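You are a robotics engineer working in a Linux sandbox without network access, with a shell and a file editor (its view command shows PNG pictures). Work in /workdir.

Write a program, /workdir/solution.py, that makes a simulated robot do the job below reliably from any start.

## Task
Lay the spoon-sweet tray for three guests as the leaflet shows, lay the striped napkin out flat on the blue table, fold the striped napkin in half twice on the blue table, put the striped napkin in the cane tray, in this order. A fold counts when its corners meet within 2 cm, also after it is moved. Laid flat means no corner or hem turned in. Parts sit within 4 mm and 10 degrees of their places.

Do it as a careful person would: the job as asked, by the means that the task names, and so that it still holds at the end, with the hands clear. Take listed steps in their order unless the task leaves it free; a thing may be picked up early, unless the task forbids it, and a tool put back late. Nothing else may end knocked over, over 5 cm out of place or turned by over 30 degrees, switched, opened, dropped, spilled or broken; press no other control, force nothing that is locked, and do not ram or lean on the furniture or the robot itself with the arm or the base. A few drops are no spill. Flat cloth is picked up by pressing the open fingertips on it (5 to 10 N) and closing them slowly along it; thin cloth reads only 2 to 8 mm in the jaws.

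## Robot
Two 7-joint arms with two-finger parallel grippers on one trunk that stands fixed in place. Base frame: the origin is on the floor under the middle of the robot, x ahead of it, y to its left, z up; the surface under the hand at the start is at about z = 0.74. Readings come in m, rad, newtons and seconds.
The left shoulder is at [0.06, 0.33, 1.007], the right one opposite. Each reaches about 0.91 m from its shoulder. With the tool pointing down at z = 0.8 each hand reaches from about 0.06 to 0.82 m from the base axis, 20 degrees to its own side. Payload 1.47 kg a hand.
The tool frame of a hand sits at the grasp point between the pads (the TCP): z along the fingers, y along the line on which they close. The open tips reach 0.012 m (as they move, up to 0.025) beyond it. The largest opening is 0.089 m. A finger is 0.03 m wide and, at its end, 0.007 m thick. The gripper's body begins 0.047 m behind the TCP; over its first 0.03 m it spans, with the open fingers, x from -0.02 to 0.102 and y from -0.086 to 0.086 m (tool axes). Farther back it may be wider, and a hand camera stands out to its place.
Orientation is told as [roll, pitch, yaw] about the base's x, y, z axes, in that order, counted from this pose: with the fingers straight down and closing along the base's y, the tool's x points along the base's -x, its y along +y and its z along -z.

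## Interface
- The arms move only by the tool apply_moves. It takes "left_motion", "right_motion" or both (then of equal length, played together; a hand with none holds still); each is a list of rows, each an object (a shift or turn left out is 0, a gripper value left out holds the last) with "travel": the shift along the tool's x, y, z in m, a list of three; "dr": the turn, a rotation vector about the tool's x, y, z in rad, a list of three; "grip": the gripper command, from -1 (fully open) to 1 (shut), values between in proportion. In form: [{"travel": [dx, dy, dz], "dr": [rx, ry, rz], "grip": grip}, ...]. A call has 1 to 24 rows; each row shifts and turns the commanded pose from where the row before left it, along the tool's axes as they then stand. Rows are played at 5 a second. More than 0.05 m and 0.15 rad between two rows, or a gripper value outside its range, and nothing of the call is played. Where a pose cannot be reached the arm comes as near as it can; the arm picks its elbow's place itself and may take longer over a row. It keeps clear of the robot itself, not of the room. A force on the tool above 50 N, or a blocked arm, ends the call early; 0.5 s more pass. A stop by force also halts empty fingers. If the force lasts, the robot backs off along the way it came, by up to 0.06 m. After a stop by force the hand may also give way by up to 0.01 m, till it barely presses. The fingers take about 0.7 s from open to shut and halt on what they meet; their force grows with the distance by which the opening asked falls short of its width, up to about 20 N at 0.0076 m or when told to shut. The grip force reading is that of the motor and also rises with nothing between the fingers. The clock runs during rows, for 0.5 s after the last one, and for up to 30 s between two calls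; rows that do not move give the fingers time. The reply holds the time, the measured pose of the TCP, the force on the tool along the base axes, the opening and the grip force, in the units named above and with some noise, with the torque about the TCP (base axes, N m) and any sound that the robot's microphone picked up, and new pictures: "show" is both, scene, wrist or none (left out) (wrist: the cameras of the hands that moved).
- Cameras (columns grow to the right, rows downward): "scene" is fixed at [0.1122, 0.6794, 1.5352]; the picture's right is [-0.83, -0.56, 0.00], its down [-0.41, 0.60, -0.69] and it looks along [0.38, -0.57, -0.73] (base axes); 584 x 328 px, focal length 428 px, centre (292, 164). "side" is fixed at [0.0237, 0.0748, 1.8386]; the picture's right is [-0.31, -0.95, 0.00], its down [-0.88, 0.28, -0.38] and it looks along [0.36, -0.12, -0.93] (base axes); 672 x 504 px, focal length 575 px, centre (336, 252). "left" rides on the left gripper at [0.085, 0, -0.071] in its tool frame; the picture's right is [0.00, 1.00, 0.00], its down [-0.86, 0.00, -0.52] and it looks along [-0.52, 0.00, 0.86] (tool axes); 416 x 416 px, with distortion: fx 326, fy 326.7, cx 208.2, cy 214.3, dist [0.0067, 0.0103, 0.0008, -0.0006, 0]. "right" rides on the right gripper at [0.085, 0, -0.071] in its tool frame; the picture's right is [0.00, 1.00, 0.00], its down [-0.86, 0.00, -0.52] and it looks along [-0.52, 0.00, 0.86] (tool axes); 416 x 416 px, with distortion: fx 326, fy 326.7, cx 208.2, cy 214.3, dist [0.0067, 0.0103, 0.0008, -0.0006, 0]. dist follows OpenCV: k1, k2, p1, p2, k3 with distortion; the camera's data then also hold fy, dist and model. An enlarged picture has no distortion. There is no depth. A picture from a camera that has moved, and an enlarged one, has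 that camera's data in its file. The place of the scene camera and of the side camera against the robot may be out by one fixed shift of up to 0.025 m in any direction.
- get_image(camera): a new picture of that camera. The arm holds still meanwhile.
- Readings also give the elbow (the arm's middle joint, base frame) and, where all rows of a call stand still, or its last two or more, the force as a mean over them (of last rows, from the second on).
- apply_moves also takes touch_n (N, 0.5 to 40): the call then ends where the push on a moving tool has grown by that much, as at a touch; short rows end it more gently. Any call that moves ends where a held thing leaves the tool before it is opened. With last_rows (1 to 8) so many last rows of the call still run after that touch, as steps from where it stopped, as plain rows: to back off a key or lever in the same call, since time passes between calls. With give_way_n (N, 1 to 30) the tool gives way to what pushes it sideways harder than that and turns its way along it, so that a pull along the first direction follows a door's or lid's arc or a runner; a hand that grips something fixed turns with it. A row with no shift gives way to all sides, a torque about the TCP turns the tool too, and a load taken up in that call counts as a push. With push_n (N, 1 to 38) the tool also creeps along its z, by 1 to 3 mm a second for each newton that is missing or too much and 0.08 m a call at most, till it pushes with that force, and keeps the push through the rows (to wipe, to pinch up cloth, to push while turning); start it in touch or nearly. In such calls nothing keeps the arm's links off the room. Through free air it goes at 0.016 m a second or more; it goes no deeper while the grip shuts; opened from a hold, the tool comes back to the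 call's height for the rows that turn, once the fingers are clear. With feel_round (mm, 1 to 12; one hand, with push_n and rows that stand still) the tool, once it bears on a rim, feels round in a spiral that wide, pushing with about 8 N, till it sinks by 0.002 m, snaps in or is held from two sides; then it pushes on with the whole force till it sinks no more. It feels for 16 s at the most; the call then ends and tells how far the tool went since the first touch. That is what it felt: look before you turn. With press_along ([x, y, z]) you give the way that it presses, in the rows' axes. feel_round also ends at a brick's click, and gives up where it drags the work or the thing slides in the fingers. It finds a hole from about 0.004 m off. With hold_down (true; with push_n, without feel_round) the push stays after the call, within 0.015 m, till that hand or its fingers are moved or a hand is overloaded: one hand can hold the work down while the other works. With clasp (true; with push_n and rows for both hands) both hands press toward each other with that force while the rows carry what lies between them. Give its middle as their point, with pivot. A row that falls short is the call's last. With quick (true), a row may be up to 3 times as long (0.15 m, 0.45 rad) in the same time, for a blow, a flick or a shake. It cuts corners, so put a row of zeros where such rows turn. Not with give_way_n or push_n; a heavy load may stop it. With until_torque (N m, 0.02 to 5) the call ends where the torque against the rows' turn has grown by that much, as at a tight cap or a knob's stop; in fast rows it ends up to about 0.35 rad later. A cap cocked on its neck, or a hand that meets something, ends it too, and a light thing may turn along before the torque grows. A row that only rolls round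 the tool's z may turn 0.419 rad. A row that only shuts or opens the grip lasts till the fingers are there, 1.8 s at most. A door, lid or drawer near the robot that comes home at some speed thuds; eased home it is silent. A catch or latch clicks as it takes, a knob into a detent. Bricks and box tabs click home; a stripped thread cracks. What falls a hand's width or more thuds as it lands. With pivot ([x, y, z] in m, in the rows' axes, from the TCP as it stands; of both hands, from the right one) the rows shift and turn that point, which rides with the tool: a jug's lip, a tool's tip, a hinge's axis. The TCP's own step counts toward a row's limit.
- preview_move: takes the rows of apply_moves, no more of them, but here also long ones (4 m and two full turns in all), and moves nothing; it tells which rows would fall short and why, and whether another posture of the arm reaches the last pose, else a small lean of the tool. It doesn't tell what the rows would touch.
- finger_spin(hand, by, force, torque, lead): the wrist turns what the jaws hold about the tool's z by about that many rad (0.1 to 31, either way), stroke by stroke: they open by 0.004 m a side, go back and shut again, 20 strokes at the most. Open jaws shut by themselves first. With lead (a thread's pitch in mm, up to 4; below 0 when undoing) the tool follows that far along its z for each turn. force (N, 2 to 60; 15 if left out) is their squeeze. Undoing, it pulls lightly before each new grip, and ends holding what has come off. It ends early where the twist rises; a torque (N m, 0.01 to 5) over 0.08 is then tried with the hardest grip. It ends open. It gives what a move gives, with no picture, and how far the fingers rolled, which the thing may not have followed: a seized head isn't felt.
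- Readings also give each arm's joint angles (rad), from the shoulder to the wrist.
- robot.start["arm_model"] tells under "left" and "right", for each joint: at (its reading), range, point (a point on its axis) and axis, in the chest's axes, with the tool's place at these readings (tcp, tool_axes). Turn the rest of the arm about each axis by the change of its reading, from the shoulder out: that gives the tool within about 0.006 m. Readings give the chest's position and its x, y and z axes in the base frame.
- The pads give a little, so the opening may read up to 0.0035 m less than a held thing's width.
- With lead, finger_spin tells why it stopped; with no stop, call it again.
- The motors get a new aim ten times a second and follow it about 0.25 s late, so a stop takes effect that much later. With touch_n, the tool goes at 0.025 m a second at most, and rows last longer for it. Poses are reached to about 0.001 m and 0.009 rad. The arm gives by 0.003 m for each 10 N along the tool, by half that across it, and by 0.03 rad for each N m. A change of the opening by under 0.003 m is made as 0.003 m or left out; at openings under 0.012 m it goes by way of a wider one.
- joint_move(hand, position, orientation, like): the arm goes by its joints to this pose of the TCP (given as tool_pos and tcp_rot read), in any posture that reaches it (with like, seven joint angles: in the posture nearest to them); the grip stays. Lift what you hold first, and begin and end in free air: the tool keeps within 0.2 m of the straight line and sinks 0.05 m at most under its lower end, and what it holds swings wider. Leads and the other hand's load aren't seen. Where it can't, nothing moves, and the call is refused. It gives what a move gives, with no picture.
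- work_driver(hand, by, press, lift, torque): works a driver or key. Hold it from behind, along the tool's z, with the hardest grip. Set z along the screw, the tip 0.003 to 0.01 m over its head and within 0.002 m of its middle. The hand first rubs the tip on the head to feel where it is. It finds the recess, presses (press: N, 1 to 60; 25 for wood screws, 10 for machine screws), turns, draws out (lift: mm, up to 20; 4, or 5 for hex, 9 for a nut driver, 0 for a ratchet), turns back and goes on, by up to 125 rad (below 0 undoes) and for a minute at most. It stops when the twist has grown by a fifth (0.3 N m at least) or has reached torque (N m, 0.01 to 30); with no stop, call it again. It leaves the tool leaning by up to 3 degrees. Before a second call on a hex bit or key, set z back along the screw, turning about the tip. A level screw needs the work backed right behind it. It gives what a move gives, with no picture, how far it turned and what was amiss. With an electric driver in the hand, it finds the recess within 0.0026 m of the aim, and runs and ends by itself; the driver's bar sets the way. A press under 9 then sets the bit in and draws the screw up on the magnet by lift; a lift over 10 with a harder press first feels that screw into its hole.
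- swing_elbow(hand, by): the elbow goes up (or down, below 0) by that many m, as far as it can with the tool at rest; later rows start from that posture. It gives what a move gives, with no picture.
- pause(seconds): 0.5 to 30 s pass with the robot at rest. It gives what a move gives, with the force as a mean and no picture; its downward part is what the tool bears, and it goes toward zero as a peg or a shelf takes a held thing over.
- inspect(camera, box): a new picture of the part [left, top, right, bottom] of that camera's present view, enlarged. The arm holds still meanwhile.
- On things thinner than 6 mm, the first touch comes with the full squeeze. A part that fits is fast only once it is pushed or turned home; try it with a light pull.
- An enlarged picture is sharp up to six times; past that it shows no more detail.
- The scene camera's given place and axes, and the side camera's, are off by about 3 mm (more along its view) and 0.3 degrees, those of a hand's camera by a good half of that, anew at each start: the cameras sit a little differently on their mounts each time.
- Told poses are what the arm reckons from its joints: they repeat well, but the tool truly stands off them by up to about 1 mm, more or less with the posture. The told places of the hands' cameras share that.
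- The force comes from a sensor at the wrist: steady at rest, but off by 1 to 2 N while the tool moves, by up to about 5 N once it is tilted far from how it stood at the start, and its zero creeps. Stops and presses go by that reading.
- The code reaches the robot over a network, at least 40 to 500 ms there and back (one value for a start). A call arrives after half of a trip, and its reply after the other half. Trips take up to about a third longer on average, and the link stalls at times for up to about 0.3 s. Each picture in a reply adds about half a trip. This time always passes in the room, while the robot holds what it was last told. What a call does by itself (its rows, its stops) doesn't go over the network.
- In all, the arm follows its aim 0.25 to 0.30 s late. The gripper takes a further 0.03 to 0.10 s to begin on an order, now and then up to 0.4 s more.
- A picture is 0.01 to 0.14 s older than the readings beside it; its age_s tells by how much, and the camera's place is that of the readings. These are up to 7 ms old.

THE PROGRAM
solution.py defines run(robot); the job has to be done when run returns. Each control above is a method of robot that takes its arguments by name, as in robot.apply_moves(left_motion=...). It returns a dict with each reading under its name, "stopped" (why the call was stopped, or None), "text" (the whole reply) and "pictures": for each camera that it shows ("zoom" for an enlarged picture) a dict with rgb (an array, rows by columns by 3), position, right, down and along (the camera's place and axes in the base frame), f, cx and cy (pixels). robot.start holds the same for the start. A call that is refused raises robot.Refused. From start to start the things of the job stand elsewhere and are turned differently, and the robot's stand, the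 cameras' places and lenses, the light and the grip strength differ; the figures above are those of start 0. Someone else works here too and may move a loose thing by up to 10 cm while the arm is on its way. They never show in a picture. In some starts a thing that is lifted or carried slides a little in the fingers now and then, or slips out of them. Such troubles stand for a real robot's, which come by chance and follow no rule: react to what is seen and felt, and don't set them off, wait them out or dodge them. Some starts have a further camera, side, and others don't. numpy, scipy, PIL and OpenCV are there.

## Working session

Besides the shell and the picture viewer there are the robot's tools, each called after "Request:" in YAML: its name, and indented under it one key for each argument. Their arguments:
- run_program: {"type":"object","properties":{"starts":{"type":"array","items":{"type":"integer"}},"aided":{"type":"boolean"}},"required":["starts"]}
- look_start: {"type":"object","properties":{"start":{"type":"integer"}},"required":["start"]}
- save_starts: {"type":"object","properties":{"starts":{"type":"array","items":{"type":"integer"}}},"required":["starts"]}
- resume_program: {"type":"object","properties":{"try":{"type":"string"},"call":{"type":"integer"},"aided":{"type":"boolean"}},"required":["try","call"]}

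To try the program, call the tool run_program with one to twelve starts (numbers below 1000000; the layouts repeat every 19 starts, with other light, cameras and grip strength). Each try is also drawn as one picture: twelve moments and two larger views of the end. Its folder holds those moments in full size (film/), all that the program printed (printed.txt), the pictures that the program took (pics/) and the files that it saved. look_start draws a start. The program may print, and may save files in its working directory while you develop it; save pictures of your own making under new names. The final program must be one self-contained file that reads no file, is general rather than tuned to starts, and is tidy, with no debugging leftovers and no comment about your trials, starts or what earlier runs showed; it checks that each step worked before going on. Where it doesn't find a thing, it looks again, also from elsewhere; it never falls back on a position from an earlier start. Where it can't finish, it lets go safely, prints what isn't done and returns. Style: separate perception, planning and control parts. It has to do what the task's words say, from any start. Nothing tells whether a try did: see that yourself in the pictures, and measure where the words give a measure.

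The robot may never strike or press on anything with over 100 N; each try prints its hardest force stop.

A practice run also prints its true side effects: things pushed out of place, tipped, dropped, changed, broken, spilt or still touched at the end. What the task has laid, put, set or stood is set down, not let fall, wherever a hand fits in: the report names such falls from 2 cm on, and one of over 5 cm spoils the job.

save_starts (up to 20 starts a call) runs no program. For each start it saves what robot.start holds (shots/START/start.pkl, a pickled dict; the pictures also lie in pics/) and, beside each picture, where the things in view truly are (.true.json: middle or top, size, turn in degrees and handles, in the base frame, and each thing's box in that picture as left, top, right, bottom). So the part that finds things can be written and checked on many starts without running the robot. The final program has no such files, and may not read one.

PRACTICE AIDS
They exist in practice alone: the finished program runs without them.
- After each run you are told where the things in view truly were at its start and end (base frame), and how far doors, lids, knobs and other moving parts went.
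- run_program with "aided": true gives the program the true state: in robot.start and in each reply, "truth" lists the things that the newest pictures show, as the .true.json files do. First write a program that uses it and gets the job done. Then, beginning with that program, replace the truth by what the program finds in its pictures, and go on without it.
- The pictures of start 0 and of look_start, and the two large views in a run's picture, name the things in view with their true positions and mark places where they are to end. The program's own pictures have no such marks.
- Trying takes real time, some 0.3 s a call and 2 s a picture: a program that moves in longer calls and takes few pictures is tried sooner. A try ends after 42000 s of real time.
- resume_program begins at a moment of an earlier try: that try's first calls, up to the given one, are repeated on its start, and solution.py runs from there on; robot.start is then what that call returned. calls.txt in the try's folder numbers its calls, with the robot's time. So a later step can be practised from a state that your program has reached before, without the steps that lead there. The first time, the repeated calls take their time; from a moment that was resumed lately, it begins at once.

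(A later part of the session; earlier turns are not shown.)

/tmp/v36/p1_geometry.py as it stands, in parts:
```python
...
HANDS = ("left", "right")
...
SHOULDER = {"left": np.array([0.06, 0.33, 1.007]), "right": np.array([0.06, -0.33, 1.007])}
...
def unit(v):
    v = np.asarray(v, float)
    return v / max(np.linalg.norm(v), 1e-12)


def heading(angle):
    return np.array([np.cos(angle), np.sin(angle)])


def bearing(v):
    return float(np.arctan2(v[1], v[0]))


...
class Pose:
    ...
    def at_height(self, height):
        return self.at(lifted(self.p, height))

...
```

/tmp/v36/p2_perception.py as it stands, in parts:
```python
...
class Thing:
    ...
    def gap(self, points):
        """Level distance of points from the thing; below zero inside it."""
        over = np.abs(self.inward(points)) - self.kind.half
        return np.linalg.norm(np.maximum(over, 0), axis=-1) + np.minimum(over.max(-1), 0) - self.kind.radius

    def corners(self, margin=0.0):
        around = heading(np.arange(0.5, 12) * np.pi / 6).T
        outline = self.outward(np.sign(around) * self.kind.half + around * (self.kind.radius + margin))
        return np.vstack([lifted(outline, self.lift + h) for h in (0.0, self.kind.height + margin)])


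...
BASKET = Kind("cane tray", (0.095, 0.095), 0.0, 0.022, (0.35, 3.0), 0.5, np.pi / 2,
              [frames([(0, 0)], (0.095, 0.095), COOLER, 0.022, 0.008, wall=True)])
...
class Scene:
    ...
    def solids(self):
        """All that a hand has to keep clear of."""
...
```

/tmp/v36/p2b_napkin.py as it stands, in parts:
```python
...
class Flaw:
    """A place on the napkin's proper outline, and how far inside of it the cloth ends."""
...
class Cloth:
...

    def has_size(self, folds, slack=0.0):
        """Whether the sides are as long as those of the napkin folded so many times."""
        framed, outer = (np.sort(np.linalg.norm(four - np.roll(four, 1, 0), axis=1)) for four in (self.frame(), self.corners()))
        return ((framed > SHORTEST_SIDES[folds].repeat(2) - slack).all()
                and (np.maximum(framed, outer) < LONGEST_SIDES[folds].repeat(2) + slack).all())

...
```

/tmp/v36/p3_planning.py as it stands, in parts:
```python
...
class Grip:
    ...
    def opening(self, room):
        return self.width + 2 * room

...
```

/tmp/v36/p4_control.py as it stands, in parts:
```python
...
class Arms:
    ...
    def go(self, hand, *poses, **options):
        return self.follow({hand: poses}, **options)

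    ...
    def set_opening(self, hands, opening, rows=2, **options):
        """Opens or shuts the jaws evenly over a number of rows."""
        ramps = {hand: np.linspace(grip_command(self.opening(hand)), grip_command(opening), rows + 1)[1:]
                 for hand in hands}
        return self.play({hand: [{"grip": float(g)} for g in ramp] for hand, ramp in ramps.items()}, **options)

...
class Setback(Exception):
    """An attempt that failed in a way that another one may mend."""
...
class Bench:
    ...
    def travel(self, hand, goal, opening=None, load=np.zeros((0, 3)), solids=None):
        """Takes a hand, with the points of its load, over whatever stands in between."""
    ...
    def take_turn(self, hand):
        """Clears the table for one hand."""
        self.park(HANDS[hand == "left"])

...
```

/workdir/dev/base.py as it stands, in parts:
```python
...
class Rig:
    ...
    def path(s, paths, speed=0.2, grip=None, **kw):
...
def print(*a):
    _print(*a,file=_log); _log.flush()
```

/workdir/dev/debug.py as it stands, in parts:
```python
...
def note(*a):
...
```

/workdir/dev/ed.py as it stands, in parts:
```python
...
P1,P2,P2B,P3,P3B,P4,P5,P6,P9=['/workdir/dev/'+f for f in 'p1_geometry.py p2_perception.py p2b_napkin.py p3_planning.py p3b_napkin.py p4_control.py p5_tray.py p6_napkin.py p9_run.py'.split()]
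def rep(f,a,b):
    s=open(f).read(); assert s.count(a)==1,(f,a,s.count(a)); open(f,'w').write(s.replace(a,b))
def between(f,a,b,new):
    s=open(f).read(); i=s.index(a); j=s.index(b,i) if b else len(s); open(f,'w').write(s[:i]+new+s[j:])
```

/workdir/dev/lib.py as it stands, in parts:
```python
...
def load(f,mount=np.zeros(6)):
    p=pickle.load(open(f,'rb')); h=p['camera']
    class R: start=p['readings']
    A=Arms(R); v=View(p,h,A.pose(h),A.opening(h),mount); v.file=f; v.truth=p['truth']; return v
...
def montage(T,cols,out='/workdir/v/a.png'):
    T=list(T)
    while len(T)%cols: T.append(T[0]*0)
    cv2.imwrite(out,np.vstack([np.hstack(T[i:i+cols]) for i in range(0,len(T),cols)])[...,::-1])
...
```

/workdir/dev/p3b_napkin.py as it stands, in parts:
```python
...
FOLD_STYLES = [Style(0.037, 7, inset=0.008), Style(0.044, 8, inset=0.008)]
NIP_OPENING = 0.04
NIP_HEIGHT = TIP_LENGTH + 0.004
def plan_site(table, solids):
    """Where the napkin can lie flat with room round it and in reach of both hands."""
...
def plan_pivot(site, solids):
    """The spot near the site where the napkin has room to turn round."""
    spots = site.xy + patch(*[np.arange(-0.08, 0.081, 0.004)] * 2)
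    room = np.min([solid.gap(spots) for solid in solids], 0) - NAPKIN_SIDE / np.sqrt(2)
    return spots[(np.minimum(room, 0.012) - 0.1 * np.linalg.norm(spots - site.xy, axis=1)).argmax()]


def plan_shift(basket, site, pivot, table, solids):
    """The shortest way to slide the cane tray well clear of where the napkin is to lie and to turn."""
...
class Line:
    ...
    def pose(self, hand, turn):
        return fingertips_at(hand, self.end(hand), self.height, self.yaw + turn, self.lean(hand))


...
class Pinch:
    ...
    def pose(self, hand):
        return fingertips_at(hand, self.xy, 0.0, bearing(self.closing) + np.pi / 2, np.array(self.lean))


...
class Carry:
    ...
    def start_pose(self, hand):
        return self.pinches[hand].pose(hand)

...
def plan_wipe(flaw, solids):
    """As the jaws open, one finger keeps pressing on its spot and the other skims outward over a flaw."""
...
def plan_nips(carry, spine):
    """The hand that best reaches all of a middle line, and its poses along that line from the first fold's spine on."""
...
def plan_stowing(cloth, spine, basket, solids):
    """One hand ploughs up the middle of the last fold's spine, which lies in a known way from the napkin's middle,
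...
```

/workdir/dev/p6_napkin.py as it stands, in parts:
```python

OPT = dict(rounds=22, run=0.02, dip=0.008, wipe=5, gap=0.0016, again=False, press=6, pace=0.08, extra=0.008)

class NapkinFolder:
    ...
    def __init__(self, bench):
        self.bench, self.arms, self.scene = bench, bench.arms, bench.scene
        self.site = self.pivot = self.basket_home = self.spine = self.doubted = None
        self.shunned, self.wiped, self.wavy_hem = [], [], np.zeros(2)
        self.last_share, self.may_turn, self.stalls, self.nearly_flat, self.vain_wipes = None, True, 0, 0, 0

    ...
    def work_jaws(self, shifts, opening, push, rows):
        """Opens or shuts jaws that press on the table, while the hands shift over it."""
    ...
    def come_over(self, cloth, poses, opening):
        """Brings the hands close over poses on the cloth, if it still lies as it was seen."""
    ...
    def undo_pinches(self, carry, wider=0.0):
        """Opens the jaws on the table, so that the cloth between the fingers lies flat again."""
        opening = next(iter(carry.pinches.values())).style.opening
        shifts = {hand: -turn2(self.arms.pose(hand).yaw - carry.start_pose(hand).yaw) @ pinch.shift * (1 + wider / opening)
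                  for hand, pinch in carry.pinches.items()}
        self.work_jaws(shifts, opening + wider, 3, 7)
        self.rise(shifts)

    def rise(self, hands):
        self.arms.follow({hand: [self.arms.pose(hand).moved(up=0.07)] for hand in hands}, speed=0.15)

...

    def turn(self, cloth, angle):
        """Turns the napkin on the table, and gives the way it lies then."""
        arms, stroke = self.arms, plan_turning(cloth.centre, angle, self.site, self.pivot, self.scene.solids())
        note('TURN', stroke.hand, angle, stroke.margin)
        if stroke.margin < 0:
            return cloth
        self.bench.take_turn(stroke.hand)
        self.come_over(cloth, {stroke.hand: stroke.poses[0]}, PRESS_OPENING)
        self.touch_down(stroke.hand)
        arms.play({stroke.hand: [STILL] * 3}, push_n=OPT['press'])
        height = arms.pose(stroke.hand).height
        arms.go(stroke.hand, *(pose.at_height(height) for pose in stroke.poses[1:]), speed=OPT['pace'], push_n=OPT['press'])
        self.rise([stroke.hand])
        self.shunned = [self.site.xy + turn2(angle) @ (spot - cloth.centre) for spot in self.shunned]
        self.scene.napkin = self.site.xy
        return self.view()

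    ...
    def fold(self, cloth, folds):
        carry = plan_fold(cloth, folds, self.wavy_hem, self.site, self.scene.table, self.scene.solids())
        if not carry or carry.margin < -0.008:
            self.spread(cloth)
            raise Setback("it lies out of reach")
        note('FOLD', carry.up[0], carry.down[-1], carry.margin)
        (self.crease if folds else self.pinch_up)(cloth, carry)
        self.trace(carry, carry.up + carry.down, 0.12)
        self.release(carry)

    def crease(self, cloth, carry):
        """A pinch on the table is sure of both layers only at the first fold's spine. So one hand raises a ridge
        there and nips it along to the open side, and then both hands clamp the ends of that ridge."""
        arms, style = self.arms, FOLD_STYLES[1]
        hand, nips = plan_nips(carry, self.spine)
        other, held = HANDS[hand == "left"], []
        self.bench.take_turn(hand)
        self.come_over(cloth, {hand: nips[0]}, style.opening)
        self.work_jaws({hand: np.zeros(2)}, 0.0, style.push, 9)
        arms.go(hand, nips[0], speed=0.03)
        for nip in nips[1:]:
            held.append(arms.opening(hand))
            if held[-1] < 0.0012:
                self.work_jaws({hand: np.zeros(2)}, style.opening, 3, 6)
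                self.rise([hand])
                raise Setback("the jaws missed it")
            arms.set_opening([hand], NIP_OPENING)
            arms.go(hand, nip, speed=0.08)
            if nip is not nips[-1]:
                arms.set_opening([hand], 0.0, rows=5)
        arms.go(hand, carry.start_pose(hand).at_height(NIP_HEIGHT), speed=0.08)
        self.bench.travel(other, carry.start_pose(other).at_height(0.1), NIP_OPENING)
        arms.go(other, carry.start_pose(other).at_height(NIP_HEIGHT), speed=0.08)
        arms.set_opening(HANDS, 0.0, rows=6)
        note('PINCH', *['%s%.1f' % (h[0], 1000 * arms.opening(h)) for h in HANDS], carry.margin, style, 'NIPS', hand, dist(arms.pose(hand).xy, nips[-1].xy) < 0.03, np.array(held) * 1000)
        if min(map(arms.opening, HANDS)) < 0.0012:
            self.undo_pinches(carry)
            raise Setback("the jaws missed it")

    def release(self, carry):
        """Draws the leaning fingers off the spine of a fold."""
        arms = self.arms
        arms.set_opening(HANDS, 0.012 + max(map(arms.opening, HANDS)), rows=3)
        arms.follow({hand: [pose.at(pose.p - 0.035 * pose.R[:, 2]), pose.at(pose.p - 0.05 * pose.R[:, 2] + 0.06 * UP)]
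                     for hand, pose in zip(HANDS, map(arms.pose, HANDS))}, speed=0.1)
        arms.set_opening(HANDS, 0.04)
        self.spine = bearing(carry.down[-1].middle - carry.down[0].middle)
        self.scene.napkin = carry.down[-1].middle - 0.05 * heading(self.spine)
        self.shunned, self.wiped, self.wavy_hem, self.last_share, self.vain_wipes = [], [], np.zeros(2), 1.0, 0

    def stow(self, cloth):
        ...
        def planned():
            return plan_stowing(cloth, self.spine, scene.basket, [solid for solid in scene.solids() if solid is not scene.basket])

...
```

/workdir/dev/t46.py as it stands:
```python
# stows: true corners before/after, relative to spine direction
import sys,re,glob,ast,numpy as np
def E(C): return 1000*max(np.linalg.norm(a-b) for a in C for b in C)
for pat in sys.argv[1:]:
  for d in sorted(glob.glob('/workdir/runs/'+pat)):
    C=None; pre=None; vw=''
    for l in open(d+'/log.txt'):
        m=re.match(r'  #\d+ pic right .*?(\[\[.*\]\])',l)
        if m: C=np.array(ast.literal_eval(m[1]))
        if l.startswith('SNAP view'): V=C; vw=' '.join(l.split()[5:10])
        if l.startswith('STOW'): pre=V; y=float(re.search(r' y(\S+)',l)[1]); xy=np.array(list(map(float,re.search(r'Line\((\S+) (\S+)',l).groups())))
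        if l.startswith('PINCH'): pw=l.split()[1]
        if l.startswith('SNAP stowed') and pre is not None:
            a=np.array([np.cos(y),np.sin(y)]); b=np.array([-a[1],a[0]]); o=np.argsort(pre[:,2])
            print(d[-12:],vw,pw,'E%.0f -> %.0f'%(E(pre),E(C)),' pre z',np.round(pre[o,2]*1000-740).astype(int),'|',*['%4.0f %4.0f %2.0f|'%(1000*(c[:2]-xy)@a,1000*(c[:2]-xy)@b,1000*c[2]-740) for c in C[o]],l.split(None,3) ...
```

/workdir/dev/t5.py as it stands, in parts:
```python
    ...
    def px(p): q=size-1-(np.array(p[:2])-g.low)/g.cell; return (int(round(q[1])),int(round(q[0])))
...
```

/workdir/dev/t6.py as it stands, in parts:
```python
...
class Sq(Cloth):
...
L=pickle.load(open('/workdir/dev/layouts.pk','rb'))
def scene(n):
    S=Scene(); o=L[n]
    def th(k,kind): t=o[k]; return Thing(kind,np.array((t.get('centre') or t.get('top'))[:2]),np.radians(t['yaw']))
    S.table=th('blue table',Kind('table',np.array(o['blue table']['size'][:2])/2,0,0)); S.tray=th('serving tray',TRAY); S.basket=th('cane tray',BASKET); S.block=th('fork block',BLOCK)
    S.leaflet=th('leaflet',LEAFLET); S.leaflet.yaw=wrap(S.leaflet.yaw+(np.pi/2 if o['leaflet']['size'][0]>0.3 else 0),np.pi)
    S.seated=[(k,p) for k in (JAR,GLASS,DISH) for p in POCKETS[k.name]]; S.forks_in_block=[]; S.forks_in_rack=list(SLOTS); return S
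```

```bash
cd /workdir/dev; cat t6.py; sed -n 80,435p p2_perception.py
```

```text
import sys,time; sys.path.insert(0,'/workdir/dev')
from t5 import *
Line.__repr__ = lambda s: 'Line(%.3f %.3f y%.2f s%.3f h%.3f)' % (*s.middle, s.yaw, s.span, s.height)
class Sq(Cloth):
    def __init__(s,site,half):
        s.grid=Grid.around(site.xy,0.3,0.001); s.mask=(np.abs(site.inward(s.grid.xy))<half).all(-1); s.centre=site.xy; s.red=s.mask*0.0
        s.outline=s.grid.xy[s.mask&~ndimage.binary_erosion(s.mask)]; s.inside=(ndimage.distance_transform_edt(s.mask)-ndimage.distance_transform_edt(~s.mask))*0.001
L=pickle.load(open('/workdir/dev/layouts.pk','rb'))
def scene(n):
    S=Scene(); o=L[n]
    def th(k,kind): t=o[k]; return Thing(kind,np.array((t.get('centre') or t.get('top'))[:2]),np.radians(t['yaw']))
    S.table=th('blue table',Kind('table',np.array(o['blue table']['size'][:2])/2,0,0)); S.tray=th('serving tray',TRAY); S.basket=th('cane tray',BASKET); S.block=th('fork block',BLOCK)
    S.leaflet=th('leaflet',LEAFLET); S.leaflet.yaw=wrap(S.leaflet.yaw+(np.pi/2 if o['leaflet']['size'][0]>0.3 else 0),np.pi)
    S.seated=[(k,p) for k in (JAR,GLASS,DISH) for p in POCKETS[k.name]]; S.forks_in_block=[]; S.forks_in_rack=list(SLOTS); return S

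@dataclass
class Edge:
    """A level edge of a thing, in the thing's frame. `contrast` weighs the colours so that they rise outward.
    An edge that tops a `wall` is sharp only where that wall faces away from the camera."""
    points: np.ndarray
    normals: np.ndarray
    contrast: np.ndarray
    height: float
    wall: bool = False


def rings(circles, contrast, height, count=32):
    normals = heading(np.arange(count) * 2 * np.pi / count).T
    return Edge(np.vstack([np.array([x, y]) + r * normals for x, y, r in circles]),
                np.tile(normals, (len(circles), 1)), np.array(contrast), height)


def frames(centres, half, contrast, height, spacing, wall=False):
    points, normals = [], []
    for centre, axis, side in itertools.product(centres, (0, 1), (-1, 1)):
        normal = side * np.eye(2)[axis]
        count = max(2, round(2 * half[1 - axis] / spacing))
        for along in np.linspace(-1, 1, count + 2)[1:-1] * half[1 - axis]:
            points.append(np.array(centre) + normal * half[axis] + np.eye(2)[1 - axis] * along)
            normals.append(normal)
    return Edge(np.array(points), np.array(normals), np.array(contrast), height, wall)


@dataclass
class Kind:
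    """What one kind of thing looks like, and the room it takes: a box with rounded corners."""
    name: str
    half: tuple
    radius: float
    height: float
    warmth: tuple = (0.0, 0.0)
    least_match: float = 0.5
    period: float = 0.0
    edges: list = field(default_factory=list)


@dataclass(eq=False)
class Thing:
    kind: Kind
    xy: np.ndarray
    yaw: float = 0.0
    lift: float = 0.0
    score: float = 0.0

    def outward(self, points):
        """Points of the thing's frame in the base frame."""
        return self.xy + np.asarray(points) @ turn2(self.yaw).T

    def inward(self, points):
        return (np.asarray(points)[..., :2] - self.xy) @ turn2(self.yaw)

    def gap(self, points):
        """Level distance of points from the thing; below zero inside it."""
        over = np.abs(self.inward(points)) - self.kind.half
        return np.linalg.norm(np.maximum(over, 0), axis=-1) + np.minimum(over.max(-1), 0) - self.kind.radius

    def corners(self, margin=0.0):
        around = heading(np.arange(0.5, 12) * np.pi / 6).T
        outline = self.outward(np.sign(around) * self.kind.half + around * (self.kind.radius + margin))
        return np.vstack([lifted(outline, self.lift + h) for h in (0.0, self.kind.height + margin)])


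CORK_TOP, POCKET_FLOOR, RACK_TOP = 0.016, 0.008, 0.042
POCKETS = {"jar": [(0.1, 0.0359)],
           "glass": [(x, 0.0359) for x in (0.025, -0.04, -0.105)],
           "dish": [(x, -0.0341) for x in (0.025, -0.04, -0.105)]}
POCKET_RADIUS = {"jar": 0.0258, "glass": 0.0211, "dish": 0.0191}
SLOTS = [(-0.024, 0.0), (0.0, 0.0), (0.024, 0.0)]
RACK_AT = np.array([0.0991, -0.0357])
LIGHTER, COOLER = np.array([0.5, 0.5, 0.0]), np.array([-0.7, 0.0, 0.7])

TRAY = Kind("serving tray", (0.145, 0.075), 0.0, 0.022, (0.5, 3.0), 0.3, 2 * np.pi,
            [rings([(*xy, POCKET_RADIUS[name]) for name in POCKETS for xy in POCKETS[name]], LIGHTER, CORK_TOP, count=20),
             frames([(0, 0)], (0.1446, 0.0747), (-0.4, 0.0, 1.0), 0.0208, 0.008, wall=True),
             frames([RACK_AT], (0.0357, 0.0107), (0.0, -1.0, 0.15), RACK_TOP - 0.0004, 0.004),
             frames(RACK_AT + SLOTS, (0.0051, 0.0025), LIGHTER, RACK_TOP, 0.003)])
JAR = Kind("jar", (0, 0), 0.0245, 0.068, (0.7, 3.0), 0.3, 0.0, [rings([(0, 0, 0.0225)], (-0.9, 0.0, 0.1), 0.0675)])
GLASS = Kind("glass", (0, 0), 0.024, 0.075, (-0.25, 0.4), 0.2, 0.0,
             [rings([(0, 0, 0.0218)], -LIGHTER, 0.075), rings([(0, 0, 0.0239)], LIGHTER, 0.075)])
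DISH = Kind("dish", (0, 0), 0.029, 0.032, (0.22, 0.95), 0.4, 0.0, [rings([(0, 0, 0.0263)], (-0.9, -0.3, 0.5), 0.0313)])
BLOCK = Kind("fork block", (0.042, 0.022), 0.0, 0.034, (0.6, 3.0), 0.35, np.pi,
             [frames([(0, 0)], (0.042, 0.022), COOLER, 0.0074, 0.003)])
BASKET = Kind("cane tray", (0.095, 0.095), 0.0, 0.022, (0.35, 3.0), 0.5, np.pi / 2,
              [frames([(0, 0)], (0.095, 0.095), COOLER, 0.022, 0.008, wall=True)])
LEAFLET = Kind("leaflet", (0.1, 0.21), 0.0, 0.0, (0.25, 3.0), 0.25, 2 * np.pi,
               [Edge(np.array([(-0.1, y) for y in np.linspace(-0.205, 0.205, 60)]), np.tile((-1.0, 0.0), (60, 1)),
                     np.array([-0.2, -0.4, -0.4]), 0.002)])
RACK = Kind("rack", (0.036, 0.0105), 0.0, RACK_TOP, period=np.pi,
            edges=[frames([(0, 0)], (0.0357, 0.0107), (0.0, -1.0, 0.15), RACK_TOP - 0.0004, 0.004),
                   frames(SLOTS, (0.0051, 0.0025), LIGHTER, RACK_TOP, 0.003)])
POCKET = {name: Kind("pocket", (0, 0), radius, CORK_TOP, edges=[rings([(0, 0, radius)], LIGHTER, CORK_TOP)])
          for name, radius in POCKET_RADIUS.items()}
FORK = Kind("fork", (0.0, 0.004), 0.0055, 0.104)
FORK_FOOT_IN_BLOCK, FORK_FOOT_IN_RACK, TINES_REACH = 0.008, 0.016, 0.0036
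PART_COUNTS = ((JAR, 1), (DISH, 3), (GLASS, 3))


class Grid:
    """Square cells over a part of the table; rows run along x."""

    def __init__(self, low, high, cell):
        self.low, self.cell = np.array(low, float), cell
        self.shape = tuple(np.ceil((np.array(high) - low) / cell).astype(int))
        self.xy = self.low + np.moveaxis(np.indices(self.shape), 0, -1) * cell

    @staticmethod
    def around(xy, reach, cell):
        return Grid(np.array(xy) - reach, np.array(xy) + reach, cell)

    def read(self, layer, points):
        index = np.clip(np.round((np.asarray(points)[..., :2] - self.low) / self.cell).astype(int), 0, np.array(self.shape) - 1)
        return layer[index[..., 0], index[..., 1]]


def edge_field(views, grid, edge):
    """The direction of an edge's colour step at each cell, as the mean over the views that see the cell."""
    total, count = np.zeros(grid.shape + (2,), np.float32), np.zeros(grid.shape, np.float32)
    for view in views:
        colour, seen = view.sample(lifted(grid.xy, edge.height))
        shade = (colour @ edge.contrast).astype(np.float32)
        step = np.stack([cv2.Sobel(shade, -1, 0, 1), cv2.Sobel(shade, -1, 1, 0)], -1) / 4
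        seen = cv2.erode(seen.astype(np.uint8), None)
        total += step * (seen / np.sqrt((step ** 2).sum(-1) + 0.12 ** 2))[..., None]
        count += seen
    return total / np.maximum(count, 1)[..., None]


def colour_field(views, grid, height, test):
    """At each cell, the share of the views seeing it in which its colour passes a test."""
    total, count = np.zeros(grid.shape, np.float32), np.zeros(grid.shape, np.float32)
    for view in views:
        colour, seen = view.sample(lifted(grid.xy, height))
        total += seen * test(colour)
        count += seen
    return total / np.maximum(count, 1)


def gather(layer, offsets, weights, cell):
    """At each cell, the weighted mean of a layer at these offsets from it."""
    cells = np.round(offsets / cell).astype(int)
    middle = np.abs(cells).max()
    kernel = np.zeros((2 * middle + 1,) * 2, np.float32)
    np.add.at(kernel, tuple(cells.T + middle), weights / len(cells))
    return cv2.filter2D(layer, -1, kernel, borderType=cv2.BORDER_CONSTANT)


def find(views, kind, grid, table, count=1, yaws=None, taken=()):
    """The places on the table, best first, where a kind's edges and colour match and no `taken` thing stands."""
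    edges = kind.edges[:2]
    if yaws is None:
        yaws = np.arange(0, max(kind.period, 1e-6), 1.5 * grid.cell / (np.hypot(*kind.half) + kind.radius))
    fields = [edge_field(views, grid, edge) for edge in edges]
    top = colour_field(views, grid, kind.height, lambda c: (c @ WARMTH > kind.warmth[0]) & (c @ WARMTH < kind.warmth[1]))
    spots = np.mgrid[-1:1:7j, -1:1:7j].reshape(2, -1).T * (0.7 * np.array(kind.half) + 0.55 * kind.radius)
    best, best_yaw = np.zeros(grid.shape), np.zeros(grid.shape)
    for yaw in yaws:
        turn = turn2(yaw)
        score = sum(gather(steps[..., axis], edge.points @ turn.T, edge.normals @ turn[axis], grid.cell)
                    for edge, steps in zip(edges, fields) for axis in (0, 1)) / len(edges)
        score *= gather(top, spots @ turn.T, 1.0, grid.cell)
        best_yaw[score > best] = yaw
        best = np.maximum(best, score)
    if table:
        best[table.gap(grid.xy) > 0.005] = 0
    found = []
    while len(found) < count:
        for thing in (*taken, *found[-1:]):
            best[thing.gap(grid.xy) < 0.7 * (min(kind.half) + kind.radius)] = 0
        cell = np.unravel_index(best.argmax(), grid.shape)
        if best[cell] < kind.least_match:
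            break
        found.append(fit(views, Thing(kind, grid.xy[cell], best_yaw[cell])))
        found[-1].match = best[cell]
    return found


def sight_edges(view, thing, reach):
    """Looks for the thing's edges within reach of where they should be.
    Gives the model's points, normals and heights, the rays on which they were found, and how many are in sight."""
    offsets = np.linspace(-reach, reach, 33)
    pixel = dist(view.eye, lifted(thing.xy, thing.lift + thing.kind.height)) / view.picture["f"]
    blur = max(0.6 * pixel / (offsets[1] - offsets[0]), 0.7)
    columns, in_sight = [], 0
    for edge in thing.kind.edges:
        points, normals = thing.outward(edge.points), edge.normals @ turn2(thing.yaw).T
        line = lifted(points[:, None] + offsets[:, None] * normals[:, None], thing.lift + edge.height)
        colour, seen = view.sample(line)
        seen = seen.all(1) & ~(edge.wall & (((view.eye[:2] - points) * normals).sum(1) > 0))
        step = ndimage.gaussian_filter1d(colour @ edge.contrast, blur, axis=1, order=1, mode="nearest")
        peak, rows = step.argmax(1), np.arange(len(points))
        good = seen & (peak > 0) & (peak < len(offsets) - 1) & (step[rows, peak] * blur > 0.015)
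        rays = (line[rows, peak] - view.eye) @ view.axes
        columns.append([a[good] for a in (edge.points, edge.normals, np.full(len(points), edge.height), rays)])
        in_sight += seen.sum()
    return [np.concatenate(parts) for parts in zip(*columns)], in_sight


def misfit(view, sighting, thing):
    """How far the sighted edges lie outside the thing's, in pixels."""
    points, normals, heights, rays = sighting
    rays = rays @ view.axes.T
    rays = rays * ((TABLE_Z + thing.lift + heights - view.eye[2]) / rays[:, 2])[:, None]
    off = ((thing.inward(view.eye + rays) - points) * normals).sum(1)
    return off * view.picture["f"] / np.linalg.norm(rays, axis=1)


FREE, UNTURNED = (20, 20, 2), (300, 300, 1000)
MOUNT_TRUST = (400, 400, 400, 200, 200, 200)


def fit(views, guess, reaches=(0.006, 0.003, 0.002), trust=FREE, mount=None):
    """Moves a thing onto its edges in the views; its score is the share of the edge points in sight that agree.
    `trust` weighs the guess's x, y and yaw. With `mount`, the camera's correction is fitted too, in place."""
    def placed(x):
        return Thing(guess.kind, guess.xy + x[:2], guess.yaw + x[2] * (guess.kind.period > 0), guess.lift)

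    def residuals(x):
        if mount is not None:
            mount[:] = x[3:]
            for view in views:
                view.remount(mount)
        return np.concatenate([misfit(view, s, placed(x)) for view, (s, _) in zip(views, sightings)] + [x * prior])

    x = np.concatenate([np.zeros(3), [] if mount is None else mount])
    prior = np.array(trust + MOUNT_TRUST)[:len(x)]
    for reach in reaches:
        sightings = [sight_edges(view, placed(x), reach) for view in views]
        x = optimize.least_squares(residuals, x, loss="cauchy", f_scale=max(0.6, 200 * reach), x_scale=1 / prior).x
    thing = placed(x)
    agreeing = (np.abs(residuals(x)[:-len(x)]) < 1.5).sum()
    thing.score = agreeing / max(sum(n for _, n in sightings), min(40, 0.4 * sum(len(e.points) for e in guess.kind.edges)))
    return thing


def fork_foot(view, foot):
    """Where the foot of a held fork is in the tool's frame, from the streak that its tines make against the table.
    None if there is no such streak, or anything else behind it."""
    grid = Grid((-0.012, -0.008), (0.014, 0.008), 0.0002)
    colour, _ = view.sample(view.tool.p + np.dstack([grid.xy, np.full(grid.shape, foot[2])]) @ view.tool.R.T)
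    odd = ndimage.gaussian_filter(np.linalg.norm(colour - np.median(colour, 1, keepdims=True), axis=-1), 1.5)
    ridge, behind = odd[:, 20:-20].max(1), max(odd[:, :12].max(), odd[:, -12:].max(), odd[-10:].max())
    if behind > 0.17 or ridge[:10].max() < behind + 0.03:
        return None
    faint = np.flatnonzero(ridge > max(behind + 0.02, 0.08))[-1]
    end = np.flatnonzero(ridge > 0.5 * ridge[max(faint - 15, 0):faint + 1].max())[-1]
    return np.array([grid.xy[end, 0, 0] - TINES_REACH, grid.xy[0, odd[max(end - 15, 0):end + 1].sum(0).argmax(), 1], foot[2]])


def box_round(points):
    """The smallest rectangle round points of the table."""
    centre, size, angle = cv2.minAreaRect(points.astype(np.float32))
    return Thing(Kind("box", np.array(size) / 2, 0.0, 0.0), np.array(centre), np.radians(angle))


def is_table(colour):
    return (np.abs(colour @ WARMTH) < 0.22) & (np.abs(colour @ [-0.5, 1.0, -0.5]) < 0.12)


def find_table(views, grid):
    """The table top, as the box around the largest patch of its colour."""
    blue = ndimage.binary_opening(colour_field(views, grid, 0.0, is_table) > 0.7, iterations=3)
    labels, _ = ndimage.label(blue)
    return box_round(grid.xy[labels == np.argmax(np.bincount(labels[blue]))])


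class Scene:
    """What is known about the things on the table."""
    AREA, BACK = ((0.12, -0.74), (1.0, 0.82)), ((0.55, -0.45), (1.2, 0.6))

    def __init__(self):
        self.table = self.tray = self.block = self.basket = self.leaflet = self.napkin = None
        self.loose, self.seated = [], []
        self.forks_in_block, self.forks_in_rack = list(SLOTS), []

    def seat(self, kind, place):
        return Thing(kind, self.tray.outward(place), self.tray.yaw, POCKET_FLOOR)

    def rack(self):
        return Thing(RACK, self.tray.outward(RACK_AT), self.tray.yaw)

    def block_fork(self, slot):
        return Thing(FORK, self.block.outward(slot), self.block.yaw, FORK_FOOT_IN_BLOCK)

    def rack_fork(self, slot):
        return Thing(FORK, self.tray.outward(RACK_AT + slot), self.tray.yaw, FORK_FOOT_IN_RACK)

    def standing(self):
        """The things that stand on the table itself."""
        return [thing for thing in (self.tray, self.basket, self.leaflet, self.block, *self.loose) if thing]

    def upright(self):
        """The parts that can hide something of the tray or the fork block."""
        return (self.loose + [self.seat(*seat) for seat in self.seated]
                + [self.block_fork(slot) for slot in self.forks_in_block if self.block]
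                + [self.rack_fork(slot) for slot in self.forks_in_rack])

    def solids(self):
        """All that a hand has to keep clear of."""
        solids = self.upright() + [thing for thing in (self.tray, self.block, self.basket) if thing]
        if self.tray:
            solids.append(self.rack())
        if self.leaflet:
            solids += [Thing(Kind("leaflet", (0.1 - 0.015 * step, 0.215), 0.0, 0.046 * (step + 1)),
                             self.leaflet.outward((0.015 * step, 0)), self.leaflet.yaw) for step in range(6)]
        return solids

    def survey(self, views):
        """Finds all things anew in views from high up. Tells whether nothing is missing."""
        def best(kind, cell, count=1, yaws=None):
            return find(views, kind, Grid(*self.AREA, cell), self.table, count, yaws, self.standing())

        self.table = find_table(views, Grid(*self.AREA, 0.004))
        known, self.loose = (self.tray, self.basket, self.leaflet, self.block), []
        self.tray = self.block = self.basket = self.leaflet = None
        near = None if known[0] is None else known[0].yaw + np.arange(-1, 1, 0.03)
        self.tray = (best(TRAY, 0.003, yaws=near) or known[:1])[0]
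        self.basket = (best(BASKET, 0.003) or known[1:2])[0]
        self.leaflet = (find(views, LEAFLET, Grid(*self.BACK, 0.004), None, 1, np.arange(-0.8, 0.8, 0.025), self.standing())
                        or known[2:3])[0]
        near = None if known[3] is None else known[3].yaw + np.arange(-1.5, 1.5, 0.06)
        self.block = (best(BLOCK, 0.002, yaws=near) or known[3:])[0]
        for kind, count in PART_COUNTS:
            self.loose += best(kind, 0.0015, count - sum(seat[0] is kind for seat in self.seated))
        cloth = Cloth(views, Grid(*self.AREA, 0.002), self)
        self.napkin = cloth.centre if cloth.found else self.napkin
        return all((self.tray, self.basket, self.block, cloth.found)) and len(self.loose) + len(self.seated) == 7

    def refresh(self, view, thing, held=(), least_shift=0.0):
        """Brings a thing up to date from a close view, also if it was moved. Tells whether it was found.
        From a view that is too poor for fine work, shifts under `least_shift` are not believed."""
        views = [view.without([other for other in (*self.upright(), *held) if other is not thing])]
        found = fit(views, thing, (0.009, 0.004, 0.002))
        if found.score < 0.7:
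            yaws = thing.yaw + np.arange(-0.8, 0.8, 0.03) if thing.kind.period else None
            grid = Grid.around(thing.xy, 0.15 + np.hypot(*thing.kind.half), 0.003 if thing.kind.half[0] > 0.05 else 0.0015)
            others = [other for other in self.standing() if other is not thing]
            found = max([found, *find(views, thing.kind, grid, self.table, 1, yaws, others)], key=lambda t: t.score)
        note('   refresh', thing.kind.name, found.xy, found.xy - thing.xy, found.yaw - thing.yaw, found.score)
        thing.score = found.score
        if found.score >= 0.5 and dist(found.xy, thing.xy) >= least_shift:
            thing.xy, thing.yaw = found.xy, found.yaw
        return found.score >= 0.5

    def align_tray(self, view, landmark, held):
        """Shifts the tray by what a view shows of one of its pockets or its rack. Tells whether that was seen."""
        found = fit([view.without([*self.upright(), held])], landmark, (0.006, 0.003, 0.0015), UNTURNED)
        note('   align', (found.xy - landmark.xy) * 1000, found.score)
        if found.score >= 0.65:
            self.tray.xy = self.tray.xy + found.xy - landmark.xy
        return found.score >= 0.65
```

```bash
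cd /workdir/dev; cat > t47.py <<'E'
import sys; sys.path.insert(0,'/workdir/dev')
from t6 import *
T=[]
for n in sorted(L):
    S=scene(n); others=[s for s in S.solids() if s is not S.basket]; site=plan_site(S.table,others); pv=plan_pivot(site,others); sh=plan_shift(S.basket,site,pv,S.table,others)
    t=S.table; print(n,'table',t.xy,t.kind.half,round(t.yaw,2),'site',site.xy,round(site.yaw,2),'edge dist',round(-t.gap(site.xy),3),'basket',S.basket.xy,round(S.basket.yaw,2),'shift',sh)
    im=np.full((300,420,3),255,np.uint8); px=lambda p:np.array([210-p[...,1]*240,280-p[...,0]*240]).T.round().astype(np.int32)
    def poly(th,c): cv2.polylines(im,[px(th.corners()[:12])],True,c,1)
    poly(t,(0,0,255)); poly(site,(255,0,0)); poly(S.basket,(150,100,0)); poly(Thing(BASKET,S.basket.xy+sh,S.basket.yaw),(220,200,150)); poly(S.tray,(0,0,0)); poly(S.block,(0,120,0)); poly(S.leaflet,(120,120,120))
    for h in HANDS: cv2.circle(im,tuple(px(SHOULDER[h][:2]).tolist()),4,(0,0,0),-1)
    cv2.putText(im,str(n),(4,14),0,0.5,(0,0,0),1); T.append(cv2.resize(im,None,fx=0.75,fy=0.75,interpolation=cv2.INTER_AREA))
montage(T,5)
E
OMP_NUM_THREADS=1 python3 t47.py; python3 -c "
import pickle; L=pickle.load(open('/workdir/dev/layouts.pk','rb')); n=sorted(L)[0]; print(L[n]['blue table']); print(L[n]['cane tray']); print(L[n]['striped napkin']); print(list(L[n]))"
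```

```text
0 table [ 0.605 -0.05 ] [0.69  0.365] 1.57 site [ 0.448 -0.24 ] 0.5 edge dist 0.208 basket [ 0.466 -0.45 ] 2.23 shift [ 0.0307 -0.1366]
1 table [0.705 0.05 ] [0.69  0.365] 1.57 site [ 0.496 -0.144] -0.0 edge dist 0.156 basket [ 0.606 -0.383] 1.48 shift [-0.0071 -0.0897]
2 table [0.655 0.05 ] [0.69  0.365] 1.57 site [ 0.468 -0.188] 0.15 edge dist 0.178 basket [ 0.504 -0.424] 1.87 shift [-0.0079 -0.0997]
3 table [0.655 0.05 ] [0.69  0.365] 1.57 site [ 0.488 -0.072] 0.15 edge dist 0.198 basket [ 0.518 -0.403] 1.01 shift [-0.0074 -0.0186]
4 table [0.705 0.   ] [0.69  0.365] 1.57 site [ 0.496 -0.156] -0.0 edge dist 0.156 basket [ 0.579 -0.453] 2.2 shift [-0.0303 -0.0518]
5 table [0.555 0.05 ] [0.69  0.365] 1.57 site [ 0.448 -0.24 ] 0.5 edge dist 0.258 basket [ 0.367 -0.377] 1.94 shift [ 0.2228 -0.1525]
6 table [0.705 0.   ] [0.69  0.365] 1.57 site [ 0.524 -0.204] 0.25 edge dist 0.184 basket [ 0.61  -0.466] 1.94 shift [ 0.011  -0.0488]
7 table [0.705 0.   ] [0.69  0.365] 1.57 site [ 0.52 -0.14] 0.2 edge dist 0.18 basket [ 0.516 -0.434] 1.19 shift [ 0.0042 -0.0598]
8 table [0.705 0.1  ] [0.69  0.365] 1.57 site [ 0.496 -0.1  ] -0.0 edge dist 0.156 basket [ 0.46  -0.329] 1.4 shift [-0.0227 -0.0974]
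9 table [0.555 0.   ] [0.69  0.365] 1.57 site [ 0.428 -0.272] 0.55 edge dist 0.238 basket [ 0.455 -0.472] 2.2 shift [ 0.087  -0.1097]
10 table [0.555 0.   ] [0.69  0.365] 1.57 site [ 0.448 -0.24 ] 0.5 edge dist 0.258 basket [ 0.312 -0.42 ] 1.48 shift [ 0.0544 -0.1398]
11 table [ 0.555 -0.1  ] [0.69  0.365] 1.57 site [ 0.416 -0.292] 0.5 edge dist 0.226 basket [ 0.342 -0.549] 1.76 shift [ 0.0326 -0.0839]
12 table [0.655 0.1  ] [0.69  0.365] 1.57 site [ 0.48  -0.156] 0.3 edge dist 0.19 basket [ 0.416 -0.315] 1.75 shift [ 0.012  -0.1696]
13 table [ 0.555 -0.05 ] [0.69  0.365] 1.57 site [ 0.404 -0.308] 0.5 edge dist 0.214 basket [ 0.404 -0.491] 0.98 shift [ 0.1463 -0.1363]
14 table [0.555 0.1  ] [0.69  0.365] 1.57 site [ 0.488 -0.112] 0.25 edge dist 0.298 basket [ 0.318 -0.269] 1.47 shift [ 0.012  -0.1696]
15 table [ 0.705 -0.05 ] [0.69  0.365] 1.57 site [ 0.54  -0.292] 0.65 edge dist 0.2 basket [ 0.561 -0.462] 1.64 shift [-0.0341 -0.1461]
16 table [0.655 0.05 ] [0.69  0.365] 1.57 site [ 0.48 -0.16] 0.3 edge dist 0.19 basket [ 0.509 -0.385] 2.09 shift [ 0.0399 -0.1025]
17 table [0.555 0.   ] [0.69  0.365] 1.57 site [ 0.444 -0.248] 0.5 edge dist 0.254 basket [ 0.396 -0.445] 1.33 shift [-0.025  -0.1071]
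18 table [ 0.655 -0.05 ] [0.69  0.365] 1.57 site [ 0.496 -0.316] 0.6 edge dist 0.206 basket [ 0.582 -0.518] 2.06 shift [-0.0087 -0.1097]
{'name': 'blue table', 'top': [0.605, -0.05, 0.74], 'size': [1.38, 0.73], 'yaw': 90.0}
{'name': 'cane tray', 'top': [0.466, -0.45, 0.745], 'size': [0.178, 0.178], 'yaw': 128.0}
{'name': 'striped napkin', 'centre': [0.468, -0.205, 0.755], 'corners': [[0.357, -0.154, 0.741], [0.453, -0.274, 0.755], [0.577, -0.256, 0.75], [0.526, -0.111, 0.742]], 'top_z': 0.784, 'own_corners': [[0.357, -0.154, 0.741], [0.399, -0.19, 0.741], [0.548, -0.212, 0.741], [0.526, -0.111, 0.742]], 'lies_open': 0.32}
['serving tray', 'striped napkin', 'blue table', 'cane tray', 'fork block', 'leaflet']
```

View /workdir/v/a.png

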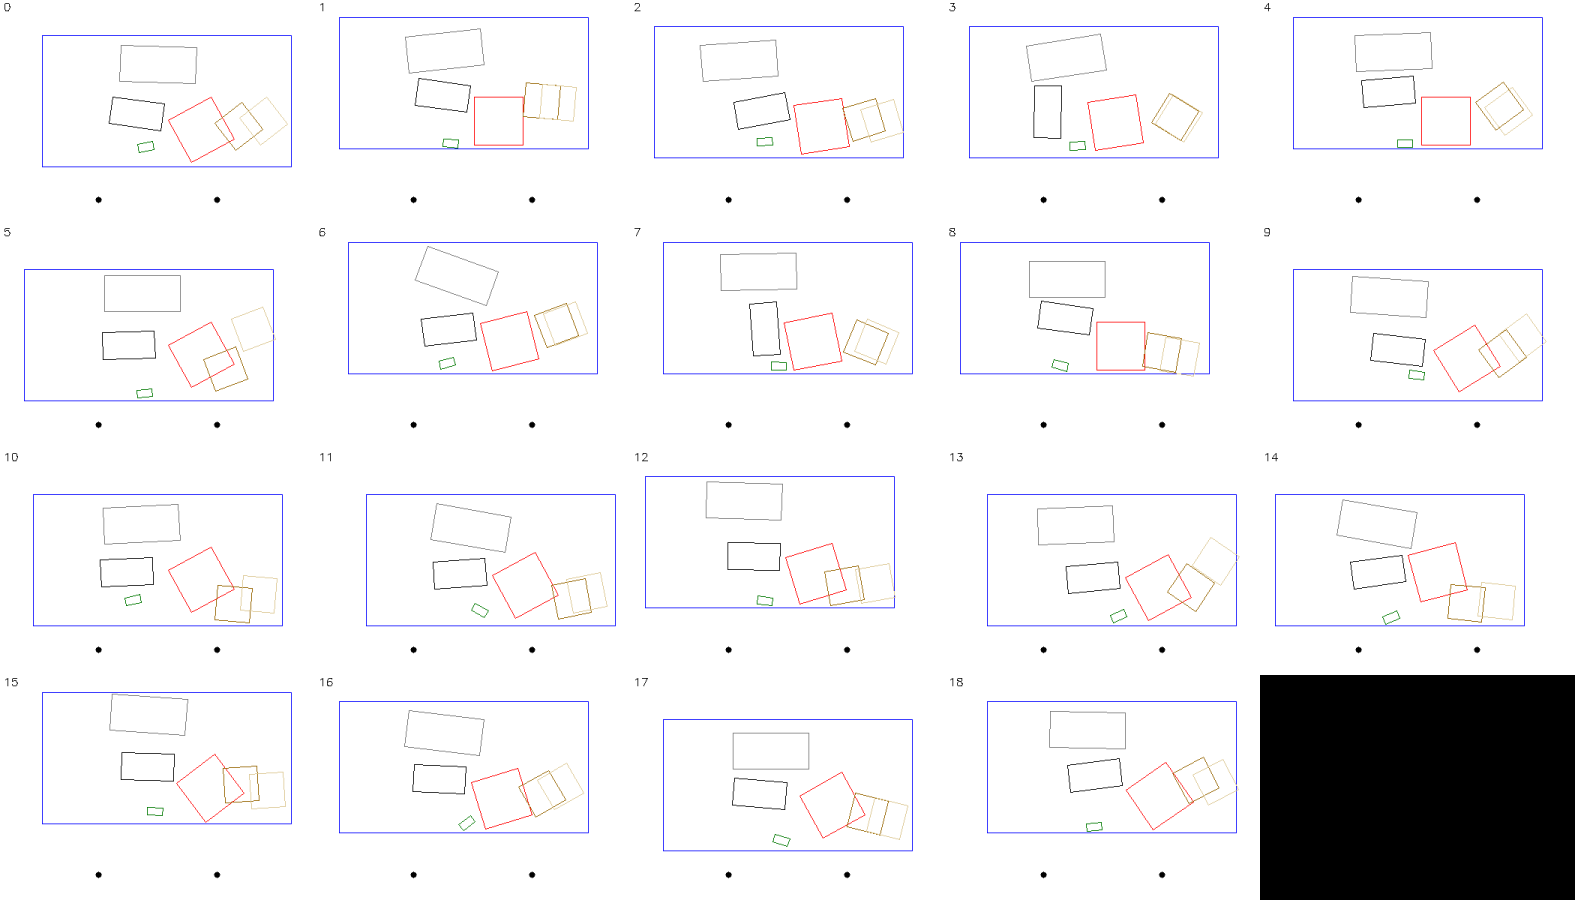

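```bash
cd /workdir/dev; mkdir -p old/v38; cp p*.py xj.py xr.py old/v38/; cat ed.py
cat > e1.py <<'E'
from ed import *
between(P6,"    def crease(self, cloth, carry):","    def release(self, carry):",'''    def crease(self, cloth, carry):
        """A pinch on the table is sure of both layers only at the first fold's spine. So one hand raises a ridge
        there and nips it along to the open side, where it is clamped before the spine is pinched again."""
        arms, style = self.arms, FOLD_STYLES[1]
        loose, bound = sorted(HANDS, key=lambda hand: carry.pinches[hand].xy @ heading(self.spines[0]))
        hand, nips = plan_nips(carry, self.spines[0])
        self.bench.take_turn(hand)
        self.come_over(cloth, {hand: nips[0]}, style.opening)
        self.work_jaws({hand: np.zeros(2)}, 0.0, style.push, 9)
        arms.go(hand, arms.pose(hand).at_height(NIP_HEIGHT + 0.0007 * style.push), speed=0.03)
        held = []
        for nip in nips[1:]:
            held.append(arms.opening(hand))
            if held[-1] < 0.0012:
                self.work_jaws({hand: np.zeros(2)}, style.opening, 3, 6)
                self.rise([hand])
                raise Setback("the jaws missed it")
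            arms.set_opening([hand], NIP_OPENING)
            if nip is not nips[-1]:
                arms.go(hand, nip, speed=0.08)
                arms.set_opening([hand], 0.0, rows=5)
        if hand == bound:
            arms.go(bound, arms.pose(bound).at_height(0.06), carry.start_pose(bound).at_height(0.06), speed=0.12)
            self.bench.travel(loose, carry.start_pose(loose).at_height(0.075), NIP_OPENING)
        arms.go(loose, carry.start_pose(loose).at_height(NIP_HEIGHT), speed=0.08)
        arms.set_opening([loose], 0.0, rows=5)
        self.bench.travel(bound, carry.start_pose(bound).at_height(0.075 if hand == loose else 0.06), style.opening)
        arms.go(bound, carry.start_pose(bound).at_height(0.042), speed=0.12)
        self.work_jaws({bound: np.zeros(2)}, 0.0, style.push, 9)
        note('PINCH', *['%s%.1f' % (h[0], 1000 * arms.opening(h)) for h in HANDS], carry.margin, style, 'NIPS', hand, hand == loose, np.array(held) * 1000)
        if min(map(arms.opening, HANDS)) < 0.0012:
            self.undo_pinches(carry)
            raise Setback("the jaws missed it")

''')
rep(P6,'''        self.spine = bearing(carry.down[-1].middle - carry.down[0].middle)
        self.scene.napkin = carry.down[-1].middle - 0.05 * heading(self.spine)
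''','''        self.spines = [spine + carry.down[-1].yaw - carry.up[0].yaw for spine in self.spines]
        self.spines.append(bearing(carry.down[-1].middle - carry.down[0].middle))
        self.scene.napkin = carry.down[-1].middle - 0.05 * heading(self.spines[-1])
''')
rep(P6,"self.site = self.pivot = self.basket_home = self.spine = self.doubted = None","self.site = self.pivot = self.basket_home = self.doubted = None")
rep(P6,"self.shunned, self.wiped, self.wavy_hem = [], [], np.zeros(2)\n        self.last_share","self.shunned, self.wiped, self.spines, self.wavy_hem = [], [], [], np.zeros(2)\n        self.last_share")
rep(P6,"plan_stowing(cloth, self.spine,","plan_stowing(cloth, self.spines[-1],")
rep(P6,"        note('FOLD', carry.up[0], carry.down[-1], carry.margin)\n","        note('FOLD', carry.up[0], carry.down[-1], carry.margin)\n        self.spines = self.spines[:folds]\n")
rep(P6,"extra=0.008","extra=0.016")
rep(P6,"    def turn(self, cloth, angle):",'''    def iron(self, cloth):
        """Wipes outward over the open corners of a fold, which tend to curl up as they land."""
        for corner in cloth.open_corners(self.spines):
            wipe = plan_wipe(corner, self.scene.solids())
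            if wipe.margin > 0:
                self.wipe(cloth, corner, wipe)
        self.wiped = []

    def turn(self, cloth, angle):''')
rep('/workdir/dev/p2b_napkin.py',"    def has_size(self, folds, slack=0.0):",'''    def open_corners(self, spines):
        """The corners of the frame that lie on none of the spines, which face in the given ways."""
        frame = self.frame()
        return [Flaw(xy, unit(unit(xy - frame[k - 1]) + unit(xy - frame[k - 3])), 0.0) for k, xy in enumerate(frame)
                if all((xy - self.centre) @ heading(spine) < 0 for spine in spines)]

    def has_size(self, folds, slack=0.0):''')
E
python3 e1.py; grep -n "spine" p6_napkin.py | head -20; ls state_*; cat build.py
```

```text
def sub(f,a,b,n=1):
    f='/workdir/dev/'+f; s=open(f).read(); assert s.count(a)>=1,(f,a); open(f,'w').write(s.replace(a,b) if n==0 else s.replace(a,b,n))
def cut(f,a,b,new):
    f='/workdir/dev/'+f; s=open(f).read(); i=s.index(a); j=s.index(b,i) if b else len(s); open(f,'w').write(s[:i]+new+s[j:])
P1,P2,P2B,P3,P3B,P4,P5,P6,P9=['/workdir/dev/'+f for f in 'p1_geometry.py p2_perception.py p2b_napkin.py p3_planning.py p3b_napkin.py p4_control.py p5_tray.py p6_napkin.py p9_run.py'.split()]
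def rep(f,a,b):
    s=open(f).read(); assert s.count(a)==1,(f,a,s.count(a)); open(f,'w').write(s.replace(a,b))
def between(f,a,b,new):
    s=open(f).read(); i=s.index(a); j=s.index(b,i) if b else len(s); open(f,'w').write(s[:i]+new+s[j:])
12:        self.shunned, self.wiped, self.spines, self.wavy_hem = [], [], [], np.zeros(2)
216:        for corner in cloth.open_corners(self.spines):
275:        self.spines = self.spines[:folds]
281:        """A pinch on the table is sure of both layers only at the first fold's spine. So one hand raises a ridge
282:        there and nips it along to the open side, where it is clamped before the spine is pinched again."""
284:        loose, bound = sorted(HANDS, key=lambda hand: carry.pinches[hand].xy @ heading(self.spines[0]))
285:        hand, nips = plan_nips(carry, self.spines[0])
315:        """Draws the leaning fingers off the spine of a fold."""
321:        self.spines = [spine + carry.down[-1].yaw - carry.up[0].yaw for spine in self.spines]
322:        self.spines.append(bearing(carry.down[-1].middle - carry.down[0].middle))
323:        self.scene.napkin = carry.down[-1].middle - 0.05 * heading(self.spines[-1])
330:            return plan_stowing(cloth, self.spines[-1], scene.basket, [solid for solid in scene.solids() if solid is not scene.basket])
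state_157.pk
state_220.pk
state_221.pk
import sys,glob,re
args=sys.argv[1:]
src=''.join(open(f).read() for f in sorted(glob.glob('/workdir/dev/p[0-9]*.py'),key=lambda f:f.replace('_','0')))
if 'final' in args:
    src=re.sub(r'(?m)^\s*note\(.*\)\n','',src)
else:
    for a in args: src+='\n'+open(a).read()
    src+=open('/workdir/dev/debug.py').read()
open('/workdir/solution.py','w').write(src)
compile(src,'solution.py','exec')
```

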